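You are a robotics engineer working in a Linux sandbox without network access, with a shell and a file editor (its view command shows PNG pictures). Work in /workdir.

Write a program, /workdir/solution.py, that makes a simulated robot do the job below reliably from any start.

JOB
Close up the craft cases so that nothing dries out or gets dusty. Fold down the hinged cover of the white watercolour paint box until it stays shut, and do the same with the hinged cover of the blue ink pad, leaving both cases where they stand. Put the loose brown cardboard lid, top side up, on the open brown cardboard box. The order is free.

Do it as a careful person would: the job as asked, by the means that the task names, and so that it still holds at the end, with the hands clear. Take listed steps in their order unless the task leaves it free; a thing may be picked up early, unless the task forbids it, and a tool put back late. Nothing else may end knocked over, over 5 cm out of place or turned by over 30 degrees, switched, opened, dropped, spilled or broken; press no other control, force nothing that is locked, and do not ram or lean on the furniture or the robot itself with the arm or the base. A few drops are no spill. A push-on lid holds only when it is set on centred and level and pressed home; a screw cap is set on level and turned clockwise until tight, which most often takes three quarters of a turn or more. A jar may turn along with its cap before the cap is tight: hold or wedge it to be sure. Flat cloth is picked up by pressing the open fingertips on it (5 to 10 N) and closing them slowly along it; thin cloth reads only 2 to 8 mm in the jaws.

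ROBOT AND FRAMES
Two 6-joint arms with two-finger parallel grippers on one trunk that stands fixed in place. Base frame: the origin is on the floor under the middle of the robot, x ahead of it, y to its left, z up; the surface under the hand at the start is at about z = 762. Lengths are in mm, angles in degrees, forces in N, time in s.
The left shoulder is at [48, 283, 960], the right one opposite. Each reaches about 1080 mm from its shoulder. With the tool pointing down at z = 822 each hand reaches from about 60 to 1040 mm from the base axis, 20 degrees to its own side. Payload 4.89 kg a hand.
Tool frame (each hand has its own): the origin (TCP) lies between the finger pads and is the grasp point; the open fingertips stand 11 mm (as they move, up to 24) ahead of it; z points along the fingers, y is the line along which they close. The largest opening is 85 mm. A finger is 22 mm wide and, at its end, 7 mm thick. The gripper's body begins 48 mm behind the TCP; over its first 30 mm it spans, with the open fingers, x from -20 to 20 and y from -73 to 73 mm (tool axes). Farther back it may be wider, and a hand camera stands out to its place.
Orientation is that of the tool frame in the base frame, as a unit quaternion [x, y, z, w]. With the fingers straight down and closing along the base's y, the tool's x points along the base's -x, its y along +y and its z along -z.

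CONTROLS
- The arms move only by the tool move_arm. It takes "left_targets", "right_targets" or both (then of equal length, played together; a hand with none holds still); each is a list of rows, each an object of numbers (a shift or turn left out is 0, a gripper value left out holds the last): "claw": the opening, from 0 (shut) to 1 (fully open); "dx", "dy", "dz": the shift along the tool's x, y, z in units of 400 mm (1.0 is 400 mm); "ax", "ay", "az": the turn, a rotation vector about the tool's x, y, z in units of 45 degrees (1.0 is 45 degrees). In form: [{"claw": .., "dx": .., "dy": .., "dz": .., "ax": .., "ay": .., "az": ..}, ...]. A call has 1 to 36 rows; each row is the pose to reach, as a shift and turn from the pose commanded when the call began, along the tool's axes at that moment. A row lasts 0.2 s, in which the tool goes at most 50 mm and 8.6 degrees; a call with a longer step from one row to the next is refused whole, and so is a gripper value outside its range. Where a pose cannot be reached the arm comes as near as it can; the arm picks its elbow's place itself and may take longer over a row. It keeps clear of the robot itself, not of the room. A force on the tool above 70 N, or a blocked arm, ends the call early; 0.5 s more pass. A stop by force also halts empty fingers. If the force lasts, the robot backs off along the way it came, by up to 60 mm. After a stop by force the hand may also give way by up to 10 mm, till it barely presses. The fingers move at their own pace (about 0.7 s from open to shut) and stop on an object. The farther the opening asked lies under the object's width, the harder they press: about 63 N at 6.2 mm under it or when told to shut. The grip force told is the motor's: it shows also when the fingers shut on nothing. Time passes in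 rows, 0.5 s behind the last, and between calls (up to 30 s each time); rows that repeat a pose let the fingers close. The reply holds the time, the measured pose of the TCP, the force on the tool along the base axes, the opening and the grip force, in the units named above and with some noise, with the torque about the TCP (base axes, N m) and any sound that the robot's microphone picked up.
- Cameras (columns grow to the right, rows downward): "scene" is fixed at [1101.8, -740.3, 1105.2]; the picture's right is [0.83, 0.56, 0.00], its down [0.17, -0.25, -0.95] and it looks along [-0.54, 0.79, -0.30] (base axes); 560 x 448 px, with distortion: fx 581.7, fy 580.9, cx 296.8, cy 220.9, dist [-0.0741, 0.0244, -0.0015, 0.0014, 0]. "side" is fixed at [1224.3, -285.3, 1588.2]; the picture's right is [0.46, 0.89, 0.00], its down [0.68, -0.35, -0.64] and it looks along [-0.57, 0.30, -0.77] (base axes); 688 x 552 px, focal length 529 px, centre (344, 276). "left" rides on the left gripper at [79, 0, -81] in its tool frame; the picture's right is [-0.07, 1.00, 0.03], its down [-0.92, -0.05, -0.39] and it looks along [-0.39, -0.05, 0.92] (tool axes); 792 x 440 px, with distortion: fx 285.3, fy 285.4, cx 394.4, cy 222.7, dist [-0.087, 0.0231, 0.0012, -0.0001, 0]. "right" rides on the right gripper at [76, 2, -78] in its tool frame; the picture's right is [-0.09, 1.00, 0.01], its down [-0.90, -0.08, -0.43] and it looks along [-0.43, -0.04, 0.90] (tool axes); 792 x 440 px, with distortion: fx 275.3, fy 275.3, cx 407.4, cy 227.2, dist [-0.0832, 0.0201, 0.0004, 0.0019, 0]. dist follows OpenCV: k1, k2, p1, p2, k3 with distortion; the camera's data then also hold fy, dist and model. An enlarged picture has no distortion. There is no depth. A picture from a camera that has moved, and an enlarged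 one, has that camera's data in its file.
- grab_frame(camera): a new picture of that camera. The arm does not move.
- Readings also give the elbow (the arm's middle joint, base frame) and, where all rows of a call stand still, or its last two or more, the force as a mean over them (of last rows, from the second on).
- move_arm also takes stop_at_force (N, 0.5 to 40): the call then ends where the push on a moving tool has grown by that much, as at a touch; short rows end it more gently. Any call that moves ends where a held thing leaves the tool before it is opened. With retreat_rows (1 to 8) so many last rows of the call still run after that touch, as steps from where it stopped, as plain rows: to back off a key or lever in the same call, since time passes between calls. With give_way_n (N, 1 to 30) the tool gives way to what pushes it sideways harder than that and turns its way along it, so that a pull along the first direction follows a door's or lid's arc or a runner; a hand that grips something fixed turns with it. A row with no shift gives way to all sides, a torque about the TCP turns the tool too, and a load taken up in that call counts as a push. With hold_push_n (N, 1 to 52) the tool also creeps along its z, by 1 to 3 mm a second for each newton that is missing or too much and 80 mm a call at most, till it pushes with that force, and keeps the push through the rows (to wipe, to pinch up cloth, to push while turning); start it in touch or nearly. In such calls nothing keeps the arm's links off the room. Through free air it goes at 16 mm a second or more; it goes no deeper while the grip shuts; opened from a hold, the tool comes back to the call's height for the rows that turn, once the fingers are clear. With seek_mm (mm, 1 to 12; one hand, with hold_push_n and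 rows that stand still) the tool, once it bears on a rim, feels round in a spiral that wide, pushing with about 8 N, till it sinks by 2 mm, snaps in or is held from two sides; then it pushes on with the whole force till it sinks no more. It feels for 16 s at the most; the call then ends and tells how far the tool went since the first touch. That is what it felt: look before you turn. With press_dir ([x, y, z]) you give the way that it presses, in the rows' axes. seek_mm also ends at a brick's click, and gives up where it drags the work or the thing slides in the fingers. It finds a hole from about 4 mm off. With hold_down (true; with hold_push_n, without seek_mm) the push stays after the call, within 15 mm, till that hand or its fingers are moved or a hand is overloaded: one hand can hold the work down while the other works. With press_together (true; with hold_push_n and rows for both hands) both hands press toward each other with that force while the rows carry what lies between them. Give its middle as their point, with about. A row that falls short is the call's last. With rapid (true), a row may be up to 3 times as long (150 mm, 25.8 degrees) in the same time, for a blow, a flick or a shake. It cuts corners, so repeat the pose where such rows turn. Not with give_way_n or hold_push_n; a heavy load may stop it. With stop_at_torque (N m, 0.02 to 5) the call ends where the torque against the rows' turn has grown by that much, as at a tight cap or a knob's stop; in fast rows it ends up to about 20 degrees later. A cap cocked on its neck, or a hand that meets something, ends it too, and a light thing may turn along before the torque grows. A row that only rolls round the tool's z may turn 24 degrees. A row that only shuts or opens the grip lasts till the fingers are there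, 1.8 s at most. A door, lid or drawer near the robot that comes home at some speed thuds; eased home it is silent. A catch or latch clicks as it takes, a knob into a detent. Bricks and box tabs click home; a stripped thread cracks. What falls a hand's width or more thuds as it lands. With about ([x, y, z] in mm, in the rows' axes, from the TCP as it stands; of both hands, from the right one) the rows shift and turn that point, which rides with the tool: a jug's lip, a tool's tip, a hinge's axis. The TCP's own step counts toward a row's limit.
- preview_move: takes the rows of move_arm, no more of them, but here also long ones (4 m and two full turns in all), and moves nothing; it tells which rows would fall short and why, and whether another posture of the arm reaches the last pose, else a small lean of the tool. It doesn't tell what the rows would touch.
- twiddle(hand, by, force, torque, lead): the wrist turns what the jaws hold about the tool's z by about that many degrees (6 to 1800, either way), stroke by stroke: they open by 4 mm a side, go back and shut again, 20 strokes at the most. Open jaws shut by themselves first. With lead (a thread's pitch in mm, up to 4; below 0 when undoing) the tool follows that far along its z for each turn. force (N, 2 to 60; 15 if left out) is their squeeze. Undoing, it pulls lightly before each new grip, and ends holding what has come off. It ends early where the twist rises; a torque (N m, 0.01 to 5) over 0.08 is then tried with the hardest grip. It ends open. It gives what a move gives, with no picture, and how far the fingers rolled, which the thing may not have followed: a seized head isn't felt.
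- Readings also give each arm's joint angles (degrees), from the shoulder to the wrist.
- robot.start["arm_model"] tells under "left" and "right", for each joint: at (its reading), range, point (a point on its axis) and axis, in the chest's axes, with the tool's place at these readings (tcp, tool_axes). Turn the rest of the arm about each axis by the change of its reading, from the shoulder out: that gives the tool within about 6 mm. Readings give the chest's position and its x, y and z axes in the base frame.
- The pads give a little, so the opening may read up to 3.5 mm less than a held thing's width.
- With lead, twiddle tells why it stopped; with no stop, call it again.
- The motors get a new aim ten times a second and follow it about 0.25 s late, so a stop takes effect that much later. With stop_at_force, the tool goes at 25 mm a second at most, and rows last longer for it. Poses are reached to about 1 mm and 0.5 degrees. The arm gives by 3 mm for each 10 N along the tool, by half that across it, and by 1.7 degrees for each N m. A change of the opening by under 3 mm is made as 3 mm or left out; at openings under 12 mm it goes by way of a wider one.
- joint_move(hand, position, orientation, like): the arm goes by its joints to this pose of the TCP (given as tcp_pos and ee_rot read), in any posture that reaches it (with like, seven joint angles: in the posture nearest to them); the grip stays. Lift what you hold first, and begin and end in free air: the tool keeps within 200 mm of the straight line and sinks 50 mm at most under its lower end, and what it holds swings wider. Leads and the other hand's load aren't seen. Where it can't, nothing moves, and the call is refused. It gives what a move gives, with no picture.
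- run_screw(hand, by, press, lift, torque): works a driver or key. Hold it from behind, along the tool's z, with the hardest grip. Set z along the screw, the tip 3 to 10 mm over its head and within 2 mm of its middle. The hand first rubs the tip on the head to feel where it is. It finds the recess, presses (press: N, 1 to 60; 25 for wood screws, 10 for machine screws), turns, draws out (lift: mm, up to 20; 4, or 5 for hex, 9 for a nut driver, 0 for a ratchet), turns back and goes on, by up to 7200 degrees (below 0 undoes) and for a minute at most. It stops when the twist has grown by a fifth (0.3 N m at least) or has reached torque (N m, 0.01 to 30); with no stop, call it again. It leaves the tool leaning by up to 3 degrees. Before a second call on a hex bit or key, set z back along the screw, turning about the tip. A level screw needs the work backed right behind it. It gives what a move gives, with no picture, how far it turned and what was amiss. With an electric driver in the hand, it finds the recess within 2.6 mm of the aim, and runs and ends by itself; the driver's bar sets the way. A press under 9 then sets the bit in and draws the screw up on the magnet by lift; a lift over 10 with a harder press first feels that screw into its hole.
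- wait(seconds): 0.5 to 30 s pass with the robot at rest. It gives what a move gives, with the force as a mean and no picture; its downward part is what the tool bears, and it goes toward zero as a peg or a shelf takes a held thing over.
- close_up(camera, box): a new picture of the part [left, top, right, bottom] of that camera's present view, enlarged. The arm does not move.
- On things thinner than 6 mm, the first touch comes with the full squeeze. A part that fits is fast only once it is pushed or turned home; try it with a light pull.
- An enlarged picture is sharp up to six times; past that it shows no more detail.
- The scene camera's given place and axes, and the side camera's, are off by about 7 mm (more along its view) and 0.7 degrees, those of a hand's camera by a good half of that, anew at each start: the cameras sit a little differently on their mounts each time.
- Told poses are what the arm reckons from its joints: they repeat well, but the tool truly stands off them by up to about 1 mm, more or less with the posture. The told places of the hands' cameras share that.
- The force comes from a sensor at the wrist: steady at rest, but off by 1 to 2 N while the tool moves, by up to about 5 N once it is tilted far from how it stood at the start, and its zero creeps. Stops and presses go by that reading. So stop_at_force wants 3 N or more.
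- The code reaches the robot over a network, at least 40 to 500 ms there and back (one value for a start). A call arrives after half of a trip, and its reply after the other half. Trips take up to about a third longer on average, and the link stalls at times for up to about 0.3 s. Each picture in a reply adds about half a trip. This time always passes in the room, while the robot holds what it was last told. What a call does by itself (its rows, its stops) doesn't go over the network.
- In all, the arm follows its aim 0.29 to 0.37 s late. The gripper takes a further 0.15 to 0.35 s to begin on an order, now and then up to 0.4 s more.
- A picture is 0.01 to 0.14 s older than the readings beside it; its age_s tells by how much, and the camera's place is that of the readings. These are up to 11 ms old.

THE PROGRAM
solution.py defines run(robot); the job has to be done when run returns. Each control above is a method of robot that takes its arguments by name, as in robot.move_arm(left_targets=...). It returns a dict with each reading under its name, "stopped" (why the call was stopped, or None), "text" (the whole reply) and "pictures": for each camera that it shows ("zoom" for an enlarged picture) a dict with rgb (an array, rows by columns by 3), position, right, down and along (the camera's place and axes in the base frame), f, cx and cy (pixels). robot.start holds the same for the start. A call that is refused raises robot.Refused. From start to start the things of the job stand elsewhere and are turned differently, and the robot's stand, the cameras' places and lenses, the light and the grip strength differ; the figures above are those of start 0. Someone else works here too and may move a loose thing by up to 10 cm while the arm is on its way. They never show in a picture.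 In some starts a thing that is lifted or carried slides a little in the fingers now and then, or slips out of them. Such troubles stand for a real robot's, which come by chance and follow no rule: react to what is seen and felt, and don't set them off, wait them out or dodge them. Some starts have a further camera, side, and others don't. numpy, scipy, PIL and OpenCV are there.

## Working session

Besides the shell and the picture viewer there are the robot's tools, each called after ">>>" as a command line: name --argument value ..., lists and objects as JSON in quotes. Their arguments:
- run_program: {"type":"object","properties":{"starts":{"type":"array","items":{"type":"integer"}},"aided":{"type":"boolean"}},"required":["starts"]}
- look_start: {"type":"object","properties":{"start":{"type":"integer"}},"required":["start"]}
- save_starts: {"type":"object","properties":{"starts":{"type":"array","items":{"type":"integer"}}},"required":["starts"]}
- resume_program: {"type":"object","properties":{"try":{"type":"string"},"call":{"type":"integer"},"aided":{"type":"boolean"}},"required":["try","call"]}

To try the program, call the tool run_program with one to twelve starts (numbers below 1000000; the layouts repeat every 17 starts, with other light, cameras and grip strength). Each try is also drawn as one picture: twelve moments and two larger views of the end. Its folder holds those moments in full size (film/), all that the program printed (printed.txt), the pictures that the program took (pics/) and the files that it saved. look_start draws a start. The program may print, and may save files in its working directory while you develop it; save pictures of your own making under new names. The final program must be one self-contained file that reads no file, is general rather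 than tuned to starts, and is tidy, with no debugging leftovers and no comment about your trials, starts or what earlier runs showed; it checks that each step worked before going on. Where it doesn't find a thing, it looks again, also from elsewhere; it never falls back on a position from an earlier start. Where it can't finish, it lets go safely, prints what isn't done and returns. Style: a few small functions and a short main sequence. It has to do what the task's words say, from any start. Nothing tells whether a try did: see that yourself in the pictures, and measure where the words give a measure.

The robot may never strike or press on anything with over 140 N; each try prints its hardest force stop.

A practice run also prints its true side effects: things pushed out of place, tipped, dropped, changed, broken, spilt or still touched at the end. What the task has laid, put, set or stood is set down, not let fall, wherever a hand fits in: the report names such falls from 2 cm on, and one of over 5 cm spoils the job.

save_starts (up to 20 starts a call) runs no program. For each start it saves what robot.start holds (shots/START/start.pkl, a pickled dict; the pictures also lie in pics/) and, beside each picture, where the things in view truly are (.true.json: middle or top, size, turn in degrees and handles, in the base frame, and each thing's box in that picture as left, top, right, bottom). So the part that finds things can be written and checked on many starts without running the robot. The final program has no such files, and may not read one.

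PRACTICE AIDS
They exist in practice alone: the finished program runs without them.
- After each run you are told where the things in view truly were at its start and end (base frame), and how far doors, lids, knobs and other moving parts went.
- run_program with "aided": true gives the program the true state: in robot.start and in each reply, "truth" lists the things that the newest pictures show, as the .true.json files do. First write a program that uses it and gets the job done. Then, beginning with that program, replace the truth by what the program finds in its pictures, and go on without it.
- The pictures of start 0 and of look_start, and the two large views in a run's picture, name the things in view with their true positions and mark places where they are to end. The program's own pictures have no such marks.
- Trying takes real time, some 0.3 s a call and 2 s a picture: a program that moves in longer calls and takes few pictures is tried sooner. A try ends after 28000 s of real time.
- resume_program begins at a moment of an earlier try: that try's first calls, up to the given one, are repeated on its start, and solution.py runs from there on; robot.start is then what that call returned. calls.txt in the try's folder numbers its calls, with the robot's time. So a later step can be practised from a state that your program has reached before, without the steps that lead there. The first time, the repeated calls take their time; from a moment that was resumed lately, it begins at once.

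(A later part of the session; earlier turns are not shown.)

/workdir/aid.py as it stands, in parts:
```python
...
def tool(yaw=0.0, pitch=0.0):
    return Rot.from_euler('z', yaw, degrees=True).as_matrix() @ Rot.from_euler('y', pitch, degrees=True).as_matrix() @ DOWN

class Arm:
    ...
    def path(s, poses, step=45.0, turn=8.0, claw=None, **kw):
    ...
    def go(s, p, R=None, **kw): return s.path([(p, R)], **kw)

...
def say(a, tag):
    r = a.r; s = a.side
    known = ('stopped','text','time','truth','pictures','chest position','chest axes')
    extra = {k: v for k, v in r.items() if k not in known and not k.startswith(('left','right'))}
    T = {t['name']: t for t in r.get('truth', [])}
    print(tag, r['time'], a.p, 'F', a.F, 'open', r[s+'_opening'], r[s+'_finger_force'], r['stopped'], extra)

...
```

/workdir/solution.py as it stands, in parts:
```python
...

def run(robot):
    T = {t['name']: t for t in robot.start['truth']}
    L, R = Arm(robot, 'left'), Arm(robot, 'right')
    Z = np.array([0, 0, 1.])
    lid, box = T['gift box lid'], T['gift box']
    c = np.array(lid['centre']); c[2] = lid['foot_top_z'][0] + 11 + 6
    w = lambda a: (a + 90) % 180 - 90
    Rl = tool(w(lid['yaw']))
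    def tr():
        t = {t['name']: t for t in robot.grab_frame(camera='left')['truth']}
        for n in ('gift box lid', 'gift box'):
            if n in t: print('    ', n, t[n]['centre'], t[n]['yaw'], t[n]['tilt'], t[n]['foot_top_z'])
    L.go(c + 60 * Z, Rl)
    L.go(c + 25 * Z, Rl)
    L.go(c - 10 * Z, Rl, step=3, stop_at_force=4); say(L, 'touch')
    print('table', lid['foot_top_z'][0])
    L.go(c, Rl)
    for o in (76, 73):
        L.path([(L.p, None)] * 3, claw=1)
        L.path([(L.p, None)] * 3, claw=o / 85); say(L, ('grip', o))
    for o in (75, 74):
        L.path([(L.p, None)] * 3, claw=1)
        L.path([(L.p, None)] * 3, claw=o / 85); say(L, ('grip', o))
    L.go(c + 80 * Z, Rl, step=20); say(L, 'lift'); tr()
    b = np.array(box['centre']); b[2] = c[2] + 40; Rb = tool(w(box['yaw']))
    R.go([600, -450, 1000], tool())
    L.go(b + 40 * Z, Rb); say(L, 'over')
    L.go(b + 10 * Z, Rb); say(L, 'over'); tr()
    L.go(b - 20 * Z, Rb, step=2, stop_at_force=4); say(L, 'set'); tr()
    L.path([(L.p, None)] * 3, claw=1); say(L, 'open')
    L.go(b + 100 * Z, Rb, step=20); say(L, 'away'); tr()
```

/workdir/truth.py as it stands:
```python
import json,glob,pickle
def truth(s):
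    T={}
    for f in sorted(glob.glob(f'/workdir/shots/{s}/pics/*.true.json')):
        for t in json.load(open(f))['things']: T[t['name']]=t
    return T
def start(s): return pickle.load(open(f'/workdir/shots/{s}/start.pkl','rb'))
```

View /workdir/v/b.jpg

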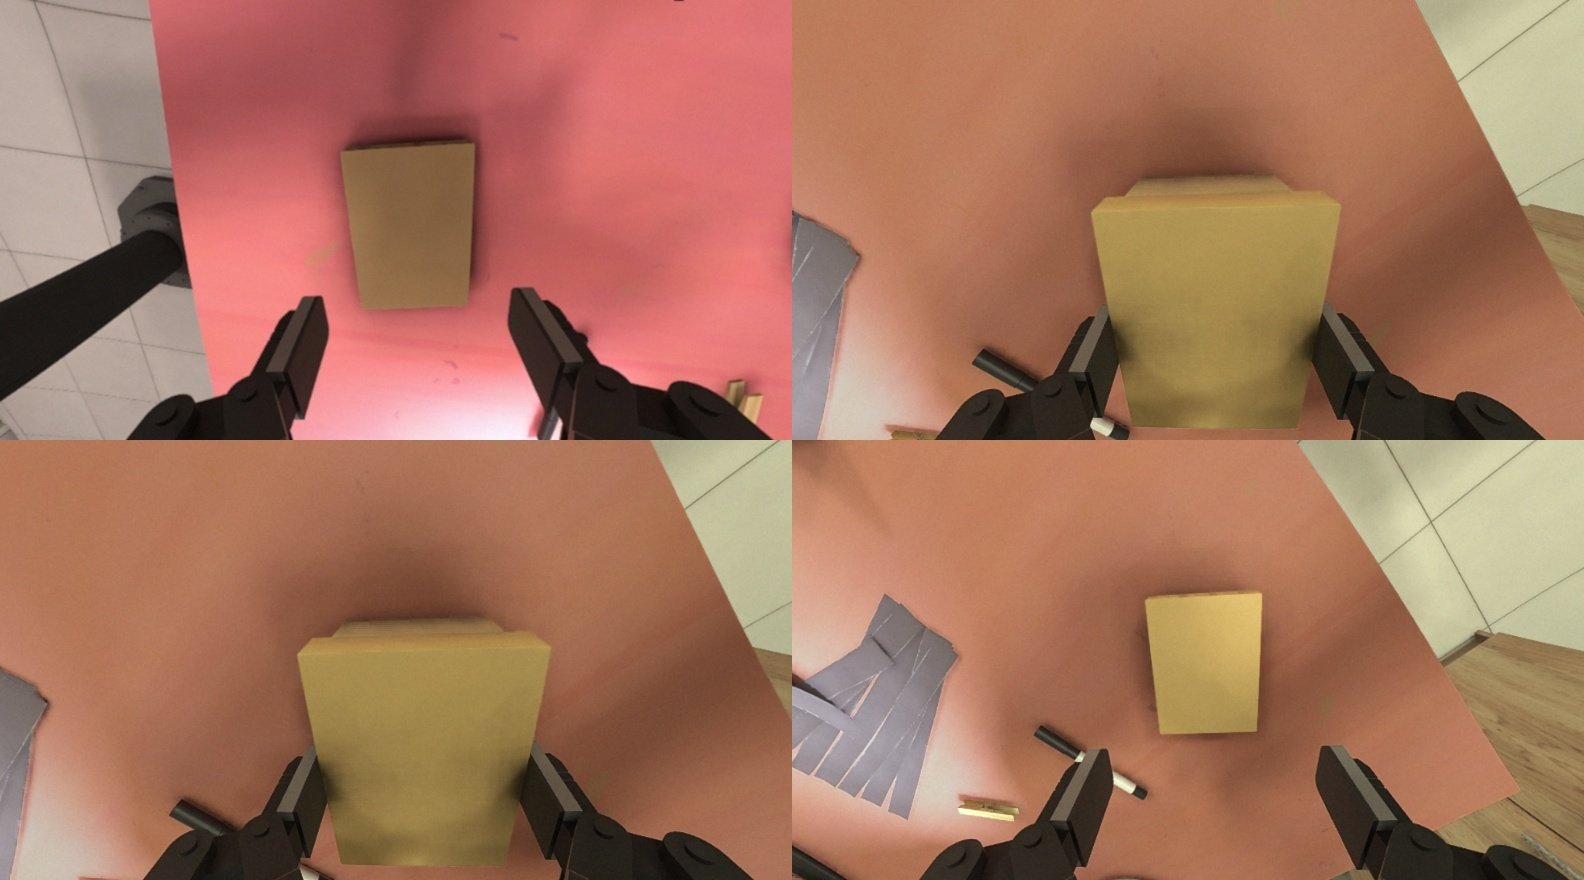

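```bash
cd /workdir; python3 - <<'E'
s=open('aid.py').read()
s=s.replace("    print(tag, r['time'], a.p, 'F', a.F, 'open', r[s+'_opening'], r[s+'_finger_force'], r['stopped'], extra)","    log(tag, r['time'], a.p, 'F', a.F, 'open', r[s+'_opening'], r[s+'_finger_force'], (r['stopped'] or '')[:58], r.get('heard', ''))")
s+='''
def log(*a):
    print(*a, file=open('log.txt', 'a'))
Z = np.array([0, 0, 1.])
w = lambda a: (a + 90) % 180 - 90
'''
open('aid.py','w').write(s)
s+='''
def run(robot):
    T = {t['name']: t for t in robot.start['truth']}
    L, R = Arm(robot, 'left'), Arm(robot, 'right')
    lid, box = T['gift box lid'], T['gift box']
    c = np.array(lid['centre']); c[2] = lid['foot_top_z'][0] + 11 + 6
    Rl = tool(w(lid['yaw']))
    def tr():
        t = {t['name']: t for t in L.r['truth']}
        for n in ('gift box lid',):
            if n in t: log('    ', n, t[n]['centre'], t[n]['yaw'], t[n]['tilt'], t[n]['size'])
    L.go(c + 60 * Z, Rl)
    L.go(c + 25 * Z, Rl)
    L.go(c, Rl, step=5)
    cam = robot.grab_frame(camera='left')['pictures']['left']
    for o in (78, 77.5, 77, 76.5, 76, 75.5, 75, 74, 73, 72, 70):
        L.path([(L.p, None)] * 1, claw=1)
        L.path([(L.p, None)] * 1, claw=max(o + 3.2, 79.5) / 85)
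        L.path([(L.p, None)] * 1, claw=o / 85); say(L, ('grip', o))
        L.r = robot.wait(seconds=1); say(L, '   wait')
        L.go(c + 10 * Z, Rl, step=3); say(L, '   lift'); tr()
        L.r = robot.wait(seconds=2); say(L, '   wait'); tr()
        if o in (77, 75, 73, 70): robot.close_up(camera='left', box=[250, 160, 570, 440])
        L.go(c, Rl, step=3)
'''
open('solution.py','w').write(s)
E
```

```text
(no output)
```

>>> run_program --starts '[0,1]' --aided true

```text
start 0: the program ran to its end; ended at 126 s after 85 calls; force stops 0; side effects: box lid broken; the hand isn't clear of box lid; picture: runs/006_start0/film.png
truly, at the start (base frame, mm): gift box lid middle [810.0, 427.0, 770.0], turned -83.0 degrees; gift box middle [818.0, 57.0, 782.0], turned -8.0 degrees; ink pad lid middle [832.0, -368.0, 805.0], turned to 100.2 degrees (shut 0.0, open 180.0); paint box lid middle [850.0, -119.0, 803.0], turned to 100.5 degrees (shut 0.0, open 180.0); ink pad middle [786.0, -364.0, 769.0], turned -95.0 degrees; pen cap middle [959.0, 229.0, 768.0], turned -176.0 degrees; felt pen middle [955.0, 283.0, 769.0], turned -176.0 degrees; paint box middle [806.0, -115.0, 768.0], turned -95.0 degrees
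truly, at the end (base frame, mm): gift box lid middle [810.0, 429.0, 770.0], turned -83.0 degrees; gift box middle [818.0, 57.0, 782.0], turned -8.0 degrees; ink pad lid middle [832.0, -368.0, 805.0], turned to 100.2 degrees (shut 0.0, open 180.0); paint box lid middle [850.0, -119.0, 803.0], turned to 100.5 degrees (shut 0.0, open 180.0); felt pen middle [955.0, 283.0, 769.0], turned -176.0 degrees; pen cap middle [959.0, 229.0, 768.0], turned -176.0 degrees; peg's sprung half middle [1037.0, 210.0, 774.0], turned to -0.0 degrees (shut 0.0, open 14.0); clothes peg middle [1041.0, 216.0, 767.0], turned -123.0 degrees; work lamp middle [1141.0, 473.0, 913.0], turned -124.0 degrees; ink pad middle [786.0, -364.0, 769.0], turned -95.0 degrees; peg's sprung half middle [1135.0, 254.0, 774.0], turned to -0.0 degrees (shut 0.0, open 14.0); clothes peg middle [1132.0, 261.0, 767.0], turned -68.0 degrees; paper strip middle [1089.0, 112.0, 763.0], its own corners [[1232.0, 149.0, 764.0], [943.0, 102.0, 763.0], [947.0, 76.0, 763.0], [1236.0, 123.0, 763.0]], 100% lying open; paper strip middle [1088.0, 95.0, 763.0], its own corners [[1234.0, 113.0, 764.0], [939.0, 99.0, 764.0], [941.0, 73.0, 765.0], [1238.0, 86.0, 763.0]], 100% lying open; paper strip middle [1093.0, 84.0, 763.0], its own corners [[1242.0, 81.0, 764.0], [946.0, 110.0, 764.0], [944.0, 84.0, 764.0], [1240.0, 58.0, 763.0]], 100% lying open; paint box middle [806.0, -115.0, 768.0], turned -95.0 degrees
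truly, parts that move: ink pad lid turns from 0 (shut) to 180 (open) degrees: 100.2 at the start, 100.2 to 100.2 on the way, 100.2 at the end; paint box lid turns from 0 (shut) to 180 (open) degrees: 100.5 at the start, 100.5 to 100.5 on the way, 100.5 at the end; lamp switch turns from -12 (shut) to 12 (open) degrees: 12 at the start, 12 to 12 on the way, 12 at the end; peg's sprung half turns from 0 (shut) to 14 (open) degrees: -0 at the start, -0 to -0 on the way, -0 at the end; peg's sprung half turns from 0 (shut) to 14 (open) degrees: -0 at the start, -0 to -0 on the way, -0 at the end

start 1: the program ran to its end; ended at 131 s after 85 calls; force stops 0; side effects: box lid is still touched; picture: runs/006_start1/film.png
truly, at the start (base frame, mm): gift box lid middle [810.0, 596.0, 776.0], turned -128.0 degrees; gift box middle [714.0, 382.0, 788.0], turned -125.0 degrees; ink pad lid middle [873.0, -247.0, 811.0], turned to 100.2 degrees (shut 0.0, open 180.0); paint box lid middle [846.0, 1.0, 808.0], turned to 100.4 degrees (shut 0.0, open 180.0); ink pad middle [826.0, -252.0, 775.0], turned -85.0 degrees; paint box middle [803.0, -3.0, 774.0], turned -85.0 degrees
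truly, at the end (base frame, mm): gift box lid middle [775.0, 558.0, 776.0], turned -125.0 degrees; gift box middle [714.0, 382.0, 788.0], turned -125.0 degrees; ink pad lid middle [873.0, -247.0, 811.0], turned to 100.2 degrees (shut 0.0, open 180.0); paint box lid middle [846.0, 1.0, 808.0], turned to 100.4 degrees (shut 0.0, open 180.0); felt pen middle [880.0, 415.0, 775.0], turned -166.0 degrees; lamp switch middle [1011.0, 610.0, 796.0], turned to 12.0 degrees (shut -12.0, open 12.0); work lamp middle [1035.0, 645.0, 919.0], turned -81.0 degrees; pen cap middle [893.0, 363.0, 774.0], turned -166.0 degrees; peg's sprung half middle [1097.0, 520.0, 779.0], turned to -0.0 degrees (shut 0.0, open 14.0); clothes peg middle [1098.0, 527.0, 773.0], turned -102.0 degrees; peg's sprung half middle [1050.0, 381.0, 779.0], turned to -0.0 degrees (shut 0.0, open 14.0); clothes peg middle [1045.0, 385.0, 773.0], turned -43.0 degrees; lamp head middle [1036.0, 647.0, 1070.0], turned to 27.6 degrees (shut -20.0, open 70.0); ruler middle [1181.0, 590.0, 770.0], turned -93.0 degrees; ink pad middle [826.0, -252.0, 775.0], turned -85.0 degrees; paper strip middle [1042.0, 271.0, 769.0], its own corners [[1175.0, 332.0, 770.0], [899.0, 235.0, 769.0], [908.0, 210.0, 769.0], [1184.0, 307.0, 769.0]], 100% lying open
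truly, parts that move: ink pad lid turns from 0 (shut) to 180 (open) degrees: 100.2 at the start, 100.2 to 100.2 on the way, 100.2 at the end; paint box lid turns from 0 (shut) to 180 (open) degrees: 100.4 at the start, 100.4 to 100.4 on the way, 100.4 at the end; lamp switch turns from -12 (shut) to 12 (open) degrees: 12 at the start, 12 to 12 on the way, 12 at the end; peg's sprung half turns from 0 (shut) to 14 (open) degrees: -0 at the start, -0 to -0 on the way, -0 at the end; lamp head turns from -20 (shut) to 70 (open) degrees: 27.6 at the start, 27.6 to 27.6 on the way, 27.6 at the end; peg's sprung half turns from 0 (shut) to 14 (open) degrees: -0 at the start, -0 to -0 on the way, -0 at the end
```

```bash
cd /workdir; cat runs/006_start0/log.txt; echo; cat runs/006_start1/log.txt | grep -v wait | uniq
```

```text
('grip', 78) 9.5 [809.9 426.9 777.8] F [-0.3  0.3  0.5] open 78.4 0.0  
   wait 11.1 [809.9 426.9 777.8] F [0.1 0.1 0.6] open 78.4 0.0  
   lift 12.6 [809.7 426.9 788.4] F [ 0.1 -0.2 -0.4] open 78.4 0.1  
     gift box lid [810.0, 427.0, 770.0] -83.0 0 [108.0, 78.0, 16.0]
   wait 15.2 [809.7 426.9 788.3] F [ 0.1 -0.1 -0.5] open 78.4 0.0  
     gift box lid [810.0, 427.0, 770.0] -83.0 0 [108.0, 78.0, 16.0]
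('grip', 77.5) 20.4 [810.4 427.1 779.4] F [0.4 0.1 0.4] open 78.4 0.0  
   wait 22.0 [810.4 427.1 779.3] F [ 0.1 -0.1  0.7] open 78.4 0.0  
   lift 23.4 [810.5 427.  788.8] F [-0.1 -0.1 -0.4] open 78.4 0.0  
     gift box lid [810.0, 427.0, 770.0] -83.0 0 [108.0, 78.0, 16.0]
   wait 26.0 [810.4 427.1 788.8] F [ 0.3  0.  -0.3] open 78.4 0.0  
     gift box lid [810.0, 427.0, 770.0] -83.0 0 [108.0, 78.0, 16.0]
('grip', 77) 31.3 [809.5 426.4 779.4] F [0.  0.4 0.4] open 77.6 2.0  
   wait 32.9 [809.5 426.4 779.4] F [0.1 0.2 0.6] open 77.6 2.1  
   lift 34.4 [809.8 427.4 788.8] F [ 0.   0.2 -0.2] open 77.6 1.9  
     gift box lid [810.0, 428.0, 780.0] -83.0 0 [108.0, 78.0, 16.0]
   wait 37.0 [809.9 427.4 788.9] F [ 0.   0.1 -0.2] open 77.6 2.4  
     gift box lid [810.0, 428.0, 780.0] -83.0 0 [108.0, 78.0, 16.0]
('grip', 76.5) 42.3 [810.3 427.7 778.8] F [0.  0.  0.4] open 77.2 5.2  
   wait 43.9 [810.3 427.7 778.8] F [0.1 0.  0.3] open 77.2 5.0  
   lift 45.4 [810.  426.  789.4] F [ 0.   0.2 -0.7] open 77.2 4.5  
     gift box lid [809.0, 427.0, 781.0] -83.0 0 [108.0, 78.0, 16.0]
   wait 48.0 [810.1 426.1 789.4] F [-0.3  0.2 -0.8] open 77.2 5.3  
     gift box lid [809.0, 427.0, 781.0] -83.0 0 [108.0, 78.0, 16.0]
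('grip', 76) 53.5 [809.9 427.1 779.4] F [-0.2 -0.1  1.2] open 77.2 4.9  
   wait 55.0 [809.9 427.1 779.4] F [-0.1  0.   1.1] open 77.2 5.2  
   lift 56.5 [809.8 427.  788.5] F [-0.2  0.3 -0.4] open 77.2 5.9  
     gift box lid [809.0, 428.0, 780.0] -83.0 0 [108.0, 78.0, 16.0]
   wait 59.1 [809.8 427.  788.5] F [-0.2  0.  -0.4] open 77.2 4.9  
     gift box lid [809.0, 428.0, 780.0] -83.0 0 [108.0, 78.0, 16.0]
('grip', 75.5) 65.0 [810.2 427.4 779.2] F [-0.1  0.2  0.6] open 77.2 10.4 stopped in row 1 (left hand): the held thing left the tool 
   wait 66.6 [810.2 427.4 779.3] F [-0.2  0.4  1.4] open 77.2 7.9  
   lift 68.0 [810.4 427.6 788.8] F [-0.2 -0.2 -0.6] open 77.2 8.0  
     gift box lid [810.0, 428.0, 780.0] -83.0 0 [108.0, 78.0, 16.0]
   wait 70.6 [810.3 427.5 788.8] F [-0.2 -0.1 -0.6] open 77.2 8.0  
     gift box lid [810.0, 428.0, 780.0] -83.0 0 [108.0, 78.0, 16.0]
('grip', 75) 77.1 [809.9 426.9 779.3] F [0.  0.4 0. ] open 75.2 0.0 stopped in row 1 (left hand): the held thing left the tool 
   wait 78.7 [809.9 426.8 779.4] F [-0.1  0.2  0.3] open 75.2 0.0  
   lift 80.1 [809.5 427.  788.8] F [-0.1 -0.3 -0.2] open 75.2 0.1  
     gift box lid [810.0, 428.0, 770.0] -83.0 0 [108.0, 78.0, 16.0]
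   wait 82.7 [809.5 427.  788.8] F [ 0.  -0.2 -0.2] open 75.2 0.0  
     gift box lid [810.0, 428.0, 770.0] -83.0 0 [108.0, 78.0, 16.0]
('grip', 74) 88.1 [810.8 427.8 779.2] F [ 0.  -0.2  0.4] open 74.0 0.1  
   wait 89.6 [810.8 427.7 779.2] F [ 0.  -0.2  0.3] open 74.0 0.0  
   lift 91.1 [808.8 426.5 788.6] F [ 0.4 -0.1 -0.7] open 74.0 0.1  
     gift box lid [809.0, 428.0, 770.0] -83.0 0 [108.0, 78.0, 16.0]
   wait 93.7 [808.9 426.6 788.8] F [ 0.4 -0.1 -0.5] open 74.0 0.0  
     gift box lid [809.0, 428.0, 770.0] -83.0 0 [108.0, 78.0, 16.0]
('grip', 73) 98.6 [811.  427.1 779.5] F [0.2 0.2 0.5] open 73.6 2.1  
   wait 100.1 [811.  427.1 779.5] F [0.2 0.  0.5] open 73.6 2.5  
   lift 101.6 [810.1 426.6 788.8] F [ 0.1 -0.1 -0.7] open 73.6 2.3  
     gift box lid [810.0, 428.0, 780.0] -83.0 1 [108.0, 78.0, 16.0]
   wait 104.2 [810.1 426.6 788.8] F [ 0.2  0.1 -0.4] open 73.6 3.1  
     gift box lid [810.0, 428.0, 780.0] -83.0 1 [108.0, 78.0, 16.0]
('grip', 72) 109.4 [809.9 427.8 780. ] F [-0.1  0.1  2.6] open 68.8 38.8  crack
   wait 111.0 [809.9 427.8 778.7] F [-0.2 -0.1  0.9] open 72.4 0.1  
   lift 111.6 [809.9 427.4 781.1] F [ 0.2 -0.1  0.1] open 72.4 0.1 stopped in row 1 (left hand): the held thing left the tool 
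     gift box lid [809.0, 429.0, 770.0] -83.0 0 [108.0, 78.0, 16.0]
   wait 114.2 [809.9 427.4 781.1] F [ 0.1  0.1 -0.2] open 72.4 0.1  
     gift box lid [809.0, 429.0, 770.0] -83.0 0 [108.0, 78.0, 16.0]
('grip', 70) 118.7 [810.  427.7 779.2] F [0.6 0.  0.7] open 70.4 1.3  
   wait 120.2 [810.  427.7 779.2] F [0.6 0.1 0.8] open 70.4 0.2  
   lift 121.8 [809.4 425.8 788.5] F [ 0.4 -0.1 -0.5] open 70.4 0.0  
     gift box lid [809.0, 429.0, 770.0] -83.0 0 [108.0, 78.0, 16.0]
   wait 124.4 [809.9 426.  788.9] F [ 0.2  0.1 -0.3] open 70.4 0.0  
     gift box lid [809.0, 429.0, 770.0] -83.0 0 [108.0, 78.0, 16.0]

('grip', 78) 10.1 [810.8 597.  787.2] F [-0.6 -0.2  4.5] open 80.5 2.5  
   lift 12.9 [809.3 595.4 792.7] F [-0.2  0.   2.1] open 78.8 1.3 stopped in row 3 (left hand): the held thing left the tool 
     gift box lid [772.0, 559.0, 776.0] -127.0 0 [108.0, 78.0, 16.0]
     gift box lid [770.0, 560.0, 776.0] -128.0 0 [108.0, 78.0, 16.0]
('grip', 77.5) 21.9 [810.  597.2 790. ] F [-0.8  0.4  3.7] open 80.1 1.8  
   lift 24.6 [810.1 595.1 789.7] F [-0.1  0.   3. ] open 80.1 1.0  
     gift box lid [775.0, 557.0, 776.0] -127.0 0 [108.0, 78.0, 16.0]
('grip', 77) 33.6 [809.7 596.8 789.1] F [-0.3  0.9  3.9] open 79.4 1.4  
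   lift 36.3 [810.3 595.  790.7] F [-0.1  0.5  2.7] open 79.1 0.6  
     gift box lid [774.0, 558.0, 776.0] -127.0 0 [108.0, 78.0, 16.0]
('grip', 76.5) 45.0 [810.2 596.8 788.5] F [-0.1  0.1  3.4] open 79.4 1.6  
   lift 47.9 [809.8 595.5 791.1] F [ 1.  -0.3  2.8] open 78.8 0.6  
     gift box lid [767.0, 562.0, 776.0] -125.0 0 [108.0, 78.0, 16.0]
('grip', 76) 56.1 [809.6 596.6 784.7] F [-0.6  0.2  3.4] open 78.8 1.8  
   lift 59.2 [810.  595.7 794.7] F [0.2 0.  2.8] open 77.3 1.1  
     gift box lid [764.0, 565.0, 776.0] -125.0 0 [108.0, 78.0, 16.0]
     gift box lid [762.0, 566.0, 776.0] -125.0 0 [108.0, 78.0, 16.0]
('grip', 75.5) 66.9 [810.2 596.7 785.1] F [-0.1 -0.4  3.4] open 78.4 1.6  
   lift 70.0 [810.3 595.2 794.6] F [1.5 0.1 2.9] open 77.3 0.9  
     gift box lid [765.0, 565.0, 776.0] -126.0 0 [108.0, 78.0, 16.0]
     gift box lid [764.0, 565.0, 776.0] -126.0 0 [108.0, 78.0, 16.0]
('grip', 75) 78.0 [809.9 596.2 785.4] F [-0.8  0.   3.4] open 78.0 1.3  
   lift 81.1 [809.7 596.  793.9] F [-0.6 -0.5  3.2] open 76.6 0.7  
     gift box lid [765.0, 565.0, 776.0] -126.0 0 [108.0, 78.0, 16.0]
('grip', 74) 88.9 [810.2 596.3 786.3] F [0.  0.1 3.9] open 77.3 1.5  
   lift 91.8 [810.4 596.2 794.3] F [-0.1 -0.4  2.7] open 75.9 0.7  
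     gift box lid [766.0, 564.0, 776.0] -126.0 0 [108.0, 78.0, 16.0]
('grip', 73) 99.9 [809.5 595.8 785.5] F [-0.6  1.   3.6] open 75.9 1.6  
   lift 103.0 [809.5 595.7 794. ] F [ 1.2 -0.1  2.4] open 74.9 0.3  
     gift box lid [766.0, 563.0, 776.0] -126.0 0 [108.0, 78.0, 16.0]
('grip', 72) 111.2 [810.6 597.1 785.4] F [-0.6 -0.2  4.4] open 75.2 1.5  
   lift 114.3 [810.3 595.4 794.7] F [ 0.7 -0.4  2.8] open 73.5 0.6  
     gift box lid [767.0, 562.0, 776.0] -126.0 0 [108.0, 78.0, 16.0]
('grip', 70) 123.5 [810.1 595.7 787.5] F [ 0.5 -0.9  2.5] open 72.1 0.7 stopped in row 1 (left hand): the held thing left the tool 
   lift 126.4 [809.1 596.2 794.3] F [0.5 0.  3.3] open 70.7 0.6  
     gift box lid [766.0, 563.0, 776.0] -125.0 0 [108.0, 78.0, 16.0]
```

>>> save_starts --starts '[17,18,19,25,28,31,1008,500011]'

```text
shots/17: start.pkl, pics/000_scene.true.json, pics/000_right.true.json, pics/000_left.true.json, pics/000_side.true.json
shots/18: start.pkl, pics/000_scene.true.json, pics/000_right.true.json, pics/000_left.true.json, pics/000_side.true.json
shots/19: start.pkl, pics/000_scene.true.json, pics/000_right.true.json, pics/000_left.true.json, pics/000_side.true.json
shots/25: start.pkl, pics/000_scene.true.json, pics/000_right.true.json, pics/000_left.true.json, pics/000_side.true.json
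shots/28: start.pkl, pics/000_scene.true.json, pics/000_right.true.json, pics/000_left.true.json, pics/000_side.true.json
shots/31: start.pkl, pics/000_scene.true.json, pics/000_right.true.json, pics/000_left.true.json, pics/000_side.true.json
shots/1008: start.pkl, pics/000_scene.true.json, pics/000_right.true.json, pics/000_left.true.json, pics/000_side.true.json
shots/500011: start.pkl, pics/000_scene.true.json, pics/000_right.true.json, pics/000_left.true.json, pics/000_side.true.json
```

```bash
cd /workdir; python3 -c "
from truth import *; from base import *
np.set_printoptions(precision=2,suppress=True,linewidth=200)
for s in [17,18,19,25,28,31,1008,500011]:
    T=truth(s); d=start(s); T0=truth(s%17)
    print(s,s%17,list(d['pictures']),[(T[n]['centre'],T[n]['yaw'],T[n]['size'][0],T0[n]['centre']) for n in ('gift box','gift box lid','paint box')],T['ink pad lid']['now'])
for s in list(range(17))+[17,18,19,25]:
    d=start(s)
    for h in ('left',):
        c=d['pictures'][h]; R=Rot.from_quat(d[h+'_ee_rot']).as_matrix(); p=np.array(d[h+'_tcp_pos'])
        print(s,h,R.T@(c['position']-p),R.T@c['along'],R.T@c['right'],c['f'],c['rgb'].shape,c['dist'][:2],c['model'],'| scene',d['pictures']['scene']['position'],d['pictures']['scene']['f'])
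"
```

```text
17 0 ['scene', 'right', 'left', 'side'] [([818.0, 57.0, 782.0], -8.0, 100.0, [818.0, 57.0, 782.0]), ([810.0, 427.0, 770.0], -83.0, 108.0, [810.0, 427.0, 770.0]), ([806.0, -115.0, 768.0], -95.0, 166.0, [806.0, -115.0, 768.0])] 100.2Traceback (most recent call last):
  File "<string>", line 6, in <module>
    print(s,s%17,list(d['pictures']),[(T[n]['centre'],T[n]['yaw'],T[n]['size'][0],T0[n]['centre']) for n in ('gift box','gift box lid','paint box')],T['ink pad lid']['now'])
                                       ~^^^
KeyError: 'paint box'
```

```bash
cd /workdir; python3 -c "
from truth import *; from base import *
np.set_printoptions(precision=2,suppress=True,linewidth=200)
for s in [17,18,19,25,28,31,1008,500011]:
    T=truth(s); d=start(s); T0=truth(s%17)
    print(s,s%17,list(d['pictures']),[(np.subtract(T[n]['centre'],T0[n]['centre']).tolist(),T[n]['size'][0]-T0[n]['size'][0]) for n in ('gift box','gift box lid','paint box') if n in T],d['left_tcp_pos'])
for s in list(range(17))+[17,18,19,25]:
    d=start(s)
    for h in ('left',):
        c=d['pictures'][h]; R=Rot.from_quat(d[h+'_ee_rot']).as_matrix(); p=np.array(d[h+'_tcp_pos'])
        print(s,(R.T@(c['position']-p)).round(),R.T@c['along'],R.T@c['right'],c['f'],c['rgb'].shape[:2],c['dist'][:2],'| scene',d['pictures']['scene']['position'].round(),d['pictures']['scene']['f'])
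"
```

```text
17 0 ['scene', 'right', 'left', 'side'] [([0.0, 0.0, 0.0], 0.0), ([0.0, 0.0, 0.0], 0.0), ([0.0, 0.0, 0.0], 0.0)] [541.1, 146.5, 995.2]
18 1 ['scene', 'right', 'left', 'side'] [([0.0, 0.0, 0.0], 0.0), ([0.0, 0.0, 0.0], 0.0)] [604.4, 331.2, 1073.8]
19 2 ['scene', 'right', 'left', 'side'] [([0.0, 0.0, 0.0], 0.0), ([0.0, 0.0, 0.0], 0.0), ([0.0, 0.0, 0.0], 0.0)] [539.4, 151.7, 1038.6]
25 8 ['scene', 'right', 'left', 'side'] [([0.0, 0.0, 0.0], 0.0), ([0.0, 0.0, 0.0], 0.0), ([0.0, 0.0, 0.0], 0.0)] [629.3, 251.5, 1044.7]
28 11 ['scene', 'right', 'left', 'side'] [([0.0, 0.0, 0.0], 0.0), ([0.0, 0.0, 0.0], 0.0), ([0.0, 0.0, 0.0], 0.0)] [643.6, 205.2, 1084.5]
31 14 ['scene', 'right', 'left', 'side'] [([0.0, 0.0, 0.0], 0.0), ([0.0, 0.0, 0.0], 0.0), ([0.0, 0.0, 0.0], 0.0)] [501.9, 248.1, 1061.4]
1008 5 ['scene', 'right', 'left', 'side'] [([0.0, 0.0, 0.0], 0.0), ([0.0, 0.0, 0.0], 0.0), ([0.0, 0.0, 0.0], 0.0)] [615.7, 174.1, 982.6]
500011 7 ['scene', 'right', 'left', 'side'] [([0.0, 0.0, 0.0], 0.0), ([0.0, 0.0, 0.0], 0.0), ([0.0, 0.0, 0.0], 0.0)] [513.5, 225.2, 1053.5]
0 [ 78.   1. -83.] [-0.39 -0.05  0.92] [-0.07  1.    0.03] 285.3 (440, 792) [-0.09  0.02] | scene [1102. -740. 1105.] 581.7
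1 [ 76.  -1. -80.] [-0.39 -0.06  0.92] [-0.05  1.    0.04] 288.4 (440, 792) [-0.09  0.03] | scene [  69.  878. 1077.] 492.0
2 [ 81.   6. -85.] [-0.45  0.    0.89] [0.03 1.   0.01] 248.0 (440, 792) [-0.06  0.02] | scene [1310. -426. 1068.] 507.3
3 [ 78.   4. -86.] [-0.42  0.03  0.91] [0.1  0.99 0.02] 255.0 (440, 792) [-0.02  0.01] | scene [1288. -534. 1170.] 458.6
4 [ 80.   5. -83.] [-0.38 -0.07  0.92] [0.02 1.   0.08] 276.2 (440, 792) [-0.07  0.02] | scene [1266.  497. 1262.] 531.2
5 [ 80.   1. -83.] [-0.42  0.04  0.9 ] [ 0.09  1.   -0.  ] 279.5 (440, 792) [-0.09  0.03] | scene [ 225.  847. 1180.] 556.3
6 [ 83.   4. -86.] [-0.5   0.04  0.87] [-0.02  1.   -0.06] 259.8 (440, 792) [-0.07  0.03] | scene [1214. -405. 1258.] 473.1
7 [ 78.  -2. -84.] [-0.47  0.01  0.88] [0.05 1.   0.02] 262.9 (440, 792) [-0.1   0.02] | scene [1281. -336. 1099.] 597.9
8 [ 75.   6. -82.] [-0.47 -0.06  0.88] [-0.06  1.    0.04] 257.5 (440, 792) [-0.09  0.02] | scene [ 838. -714. 1103.] 586.1
9 [ 82.   7. -80.] [-0.47  0.04  0.88] [ 0.09  1.   -0.  ] 353.8 (440, 792) [-0.04 -0.01] | scene [  120. -1122.  1255.] 592.0
10 [ 74.   0. -81.] [-0.37  0.03  0.93] [ 0.    1.   -0.03] 279.6 (440, 792) [-0.09  0.01] | scene [1138. -672. 1270.] 565.0
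11 [ 83.  -1. -84.] [-0.38  0.02  0.92] [ 0.04  1.   -0.01] 245.6 (440, 792) [-0.08  0.02] | scene [  82. -948. 1237.] 580.3
12 [ 76.  -4. -83.] [-0.39 -0.07  0.92] [-0.01  1.    0.07] 311.6 (440, 792) [-0.1   0.01] | scene [ 122. -735. 1074.] 597.2
13 [ 76.   6. -84.] [-0.51  0.02  0.86] [-0.08  0.99 -0.07] 227.2 (440, 792) [-0.05  0.01] | scene [  53.  818. 1102.] 506.8
14 [ 82.  -3. -82.] [-0.5  -0.05  0.86] [0.01 1.   0.07] 307.4 (440, 792) [-0.04 -0.  ] | scene [1322. -240. 1169.] 454.7
15 [ 78.   4. -80.] [-0.45  0.02  0.89] [0.08 1.   0.02] 225.1 (440, 792) [-0.04  0.01] | scene [1083. -686. 1113.] 525.6
16 [ 83.   0. -86.] [-0.38 -0.01  0.92] [-0.05  1.   -0.01] 251.2 (440, 792) [-0.06  0.02] | scene [ 120. -670. 1077.] 578.5
17 [ 77.  -1. -83.] [-0.47  0.    0.88] [ 0.01  1.   -0.  ] 292.4 (440, 792) [-0.05 -0.  ] | scene [1333. -543. 1181.] 478.3
18 [ 80.  -0. -84.] [-0.37 -0.03  0.93] [0.01 1.   0.04] 267.0 (440, 792) [-0.03 -0.  ] | scene [1170. -574. 1268.] 512.9
19 [ 77.   1. -80.] [-0.42 -0.05  0.91] [-0.06  1.    0.03] 248.5 (440, 792) [-0.02  0.01] | scene [1106. -620. 1160.] 535.6
25 [ 86.  -1. -86.] [-0.39  0.06  0.92] [ 0.04  1.   -0.05] 256.3 (440, 792) [-0.04  0.03] | scene [1268. -519. 1047.] 543.3
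```

```bash
cd /workdir; cat > collect.py <<'E'
import numpy as np, cv2, pickle
from scipy.spatial.transform import Rotation as Rot
np.set_printoptions(precision=1, suppress=True)
UP = np.array([0.0, 0.0, 1.0])
def log(*a): print(*a, file=open('log.txt', 'a'))
def turn(axis, deg): return Rot.from_rotvec(np.asarray(axis, float) * deg, degrees=True).as_matrix()
def down(yaw): return turn(UP, yaw) @ np.diag([-1.0, 1.0, -1.0])
def wrap(a, period=360.0): return (a + period / 2) % period - period / 2
DATA = []
TRUTH = {}
class Hand:
    def __init__(s, robot, side):
        s.robot, s.side = robot, side
        s.take(robot.start)
        s.aim = s.pos, s.rot
        cam = robot.start['pictures'][side]
        s.eye = s.rot.T @ (cam['position'] - s.pos)
        s.base = np.add(robot.start['arm_model'][side]['point'][0], robot.start['chest position'])
    def take(s, r):
        s.r = r
        s.pos = np.array(r[s.side + '_tcp_pos'], float); s.rot = Rot.from_quat(r[s.side + '_ee_rot']).as_matrix()
        TRUTH.update({t['name']: t for t in r.get('truth', [])})
    def move(s, *poses, step=40.0, claw=None, **kw):
        p0, R0 = s.aim; pts = []
        for p, R in poses:
            p = np.array(p, float); rv = Rot.from_matrix(R0.T @ R).as_rotvec(degrees=True)
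            n = max(1, int(np.ceil(max(np.linalg.norm(p - p0) / step, np.linalg.norm(rv) / min(8, step)))))
            pts += [(p0 + (p - p0) * k / n, R0 @ turn(rv, k / n)) for k in range(1, n + 1)]
            p0, R0 = p, R
        for i in range(0, len(pts), 36):
            p0, R0 = s.aim; rows = []
            for p, R in pts[i:i + 36]:
                v = [*R0.T @ (p - p0) / 400, *Rot.from_matrix(R0.T @ R).as_rotvec(degrees=True) / 45]
                rows.append(dict(zip(('dx', 'dy', 'dz', 'ax', 'ay', 'az'), map(float, v)), **({} if claw is None else {'claw': claw / 85})))
            s.take(s.robot.move_arm(**{s.side + '_targets': rows}, **kw))
            s.aim = (s.pos, s.rot) if s.r['stopped'] else (p, R)
            if np.linalg.norm(s.pos - s.aim[0]) > 4: log('SHORT', s.pos, p, s.r['text'][:400], list(s.r)[-8:])
            if s.r['stopped']: break
    def say(s, tag):
        r = s.r
        log(tag, r['time'], s.pos, 'err', s.pos - s.aim[0], Rot.from_matrix(s.rot @ s.aim[1].T).as_rotvec(degrees=True), 'F', r[s.side + '_contact_force'], 'open', r[s.side + '_opening'], r[s.side + '_finger_force'], (r['stopped'] or '')[10:58], r.get('heard', ''))
    def snap(s, tag, box=None):
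        r = s.robot.grab_frame(camera=s.side) if box is None else s.robot.close_up(camera=s.side, box=box)
        TRUTH.update({t['name']: t for t in r.get('truth', [])})
        cam = next(iter(r['pictures'].values()))
        DATA.append(dict(tag=tag, side=s.side, cam=cam, pos=s.pos, rot=s.rot, opening=s.r[s.side + '_opening'], truth=dict(TRUTH)))
    def bearing(s, p): return np.degrees(np.arctan2(p[1] - s.base[1], p[0] - s.base[0]))
    def view(s, p, d, yaw, pitch):
        R = down(yaw) @ turn([0, 1, 0], pitch)
        sight = R @ turn([0, 1, 0], -15) @ UP
        s.move((p - d * sight - R @ s.eye, R))
def tr(tag, *names):
    log('     ', tag, [(TRUTH[n]['centre'], TRUTH[n].get('yaw'), TRUTH[n].get('tilt', TRUTH[n].get('now'))) for n in names])

def main(robot):
    L, R = Hand(robot, 'left'), Hand(robot, 'right')
    R.move(([680, -400, 1090], down(0))); R.snap('survey')
    L.move(([720, 120, 1090], down(0))); L.snap('survey')
    L.move(([680, 450, 1090], down(0))); L.snap('survey')
    R.move(([600, -100, 1090], down(0))); R.snap('survey')
    for n in ['ink pad', 'paint box']:
        c = np.array(TRUTH[n]['centre'])
        R.view(c + [10, 0, 0], 260, 0, 0); R.snap(n + ' near')
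        for k in range(2):
            t = TRUTH[n + ' lid']; piv = np.array(t['pivot']); u = np.cross(t['axis'], UP); u /= np.linalg.norm(u)
            D = TRUTH[n]['size'][1]
            def at(th, r=D - 14):
                th = np.radians(th)
                return piv + r * (-np.cos(th) * u + np.sin(th) * UP) + 8 * (np.sin(th) * u + np.cos(th) * UP) + 11 * u
            p0 = at(90) + 30 * u
            out = (p0 - R.base) * [1, 1, 0]; dist = np.linalg.norm(out)
            lean = np.degrees(np.arcsin(np.clip((dist - 880) / 260, 0, .5)))
            Rr = turn(np.cross(out / dist, UP), lean) @ down(np.degrees(np.arctan2(u[1], u[0])))
            off = -22 * Rr[:, 2]
            R.move((p0 + off + 40 * UP, Rr), claw=25)
            if k == 0: R.snap(n + ' over')
        R.move((p0 + off, Rr), step=10); R.say(('behind', lean))
        R.move(*[(at(th) + off, Rr) for th in range(90, 20, -10)], step=6, stop_at_force=8); R.say('swept')
        R.snap(n + ' swept'); tr('swept', n, n + ' lid')
        Rr = down(np.degrees(np.arctan2(u[1], u[0])))
        p = piv - (D - 16) * u + 30 * UP
        R.move((p + 14 * UP, Rr))
        for f in (12, 25, 40):
            R.move((p - 16 * UP, Rr), step=2, stop_at_force=f); R.say(('press', f)); tr('', n, n + ' lid')
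            if TRUTH[n + ' lid']['now'] < 1: break
        R.move((p + 100 * UP, Rr)); R.snap(n + ' shut')
    R.move(([600, -400, 1000], down(0)))
    for n in ('gift box', 'gift box lid'):
        for d, yaw, pitch in [(250, 90, 15), (170, 0, -15), (200, -90, 15)][::1 if n == 'gift box' else -1]:
            c = np.array(TRUTH[n]['centre']); c[2] = TRUTH[n]['foot_top_z'][1]
            L.view(c, d + 30 * (pitch < 0), L.bearing(c) + yaw, pitch); L.snap(n + ' cal'); L.say('cal'); tr('', n)
    for h in (60, 22, 22):
        lid, box = TRUTH['gift box lid'], TRUTH['gift box']
        c = np.array(lid['centre']); c[2] = lid['foot_top_z'][0] + 11 + 6
        yl = L.bearing(c) + wrap(lid['yaw'] - L.bearing(c), 180); Rl = down(yl)
        L.move((c + h * UP, Rl)); L.say('hover'); L.snap('pregrasp'); tr('', 'gift box lid')
    L.move((c - 10 * UP, Rl), step=3, stop_at_force=3); L.say('touch'); log('tip', L.pos[2] - lid['foot_top_z'][0])
    L.move((c, Rl))
    for o in np.arange(77.6, 75.9, -0.4):
        L.move(L.aim, claw=o + 4)
        L.move(L.aim, claw=o); L.say(('grip', round(o, 1)))
        if L.r['left_finger_force'] > 3: break
    L.move((c + 48 * UP, Rl), step=10); L.say('lift'); L.snap('lifted'); tr('', 'gift box lid', 'gift box')
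    for back in (35, 20):
        box = TRUTH['gift box']
        b = np.array(box['centre']); b[2] = c[2] + 40
        Rb = down(L.bearing(b) + wrap(box['yaw'] - L.bearing(b), 180))
        L.move((b + 8 * UP - back * Rb[:, 0], Rb), step=25); L.say('over'); L.snap('over box'); tr('', 'gift box lid', 'gift box')
    ex, ey = Rb[:, 0], Rb[:, 1]
    A = 51 * ex + 36 * ey - 17 * UP
    def tilted(f, off, dz):
        T = turn(np.cross(UP, ex), 5.5 * f) @ turn(np.cross(UP, ey), 7.5 * f)
        return b + A + off * (ex + ey) + dz * UP - T @ A, T @ Rb
    L.move(tilted(1, 4, 5), step=8); L.say('tilt')
    L.move(tilted(1, 4, -6), step=3, stop_at_force=3); L.say('dip'); tr('', 'gift box lid', 'gift box')
    L.move(tilted(1, -3, -6), step=2); L.say('hook'); tr('', 'gift box lid', 'gift box')
    L.move(tilted(1, -2, -6), tilted(0, -2, -6), step=2, stop_at_force=3); L.say('level'); tr('', 'gift box lid', 'gift box')
    p = L.aim[0]
    if PLAY:
        for e, nm in ((ex, 'x'), (ey, 'y')):
            for d in (4, 5.5, 7, -2, -3.5, -5, 0):
                L.move((p + d * e, Rb), step=3)
                log('play', nm, d, np.subtract(TRUTH['gift box lid']['centre'], TRUTH['gift box']['centre']) @ e)
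    L.move((p - 14 * UP, Rb), step=2, stop_at_force=3); L.say('home'); L.snap('home'); tr('', 'gift box lid', 'gift box')
    L.move(L.aim, claw=85)
    L.move((p + 80 * UP, Rb), step=15); L.snap('done'); tr('', 'gift box lid', 'gift box')
PLAY = True
def run(robot):
    try: main(robot)
    finally: pickle.dump(dict(start=robot.start, views=DATA), open('data.pkl', 'wb'))
E
cp collect.py solution.py
```

```text
(no output)
```

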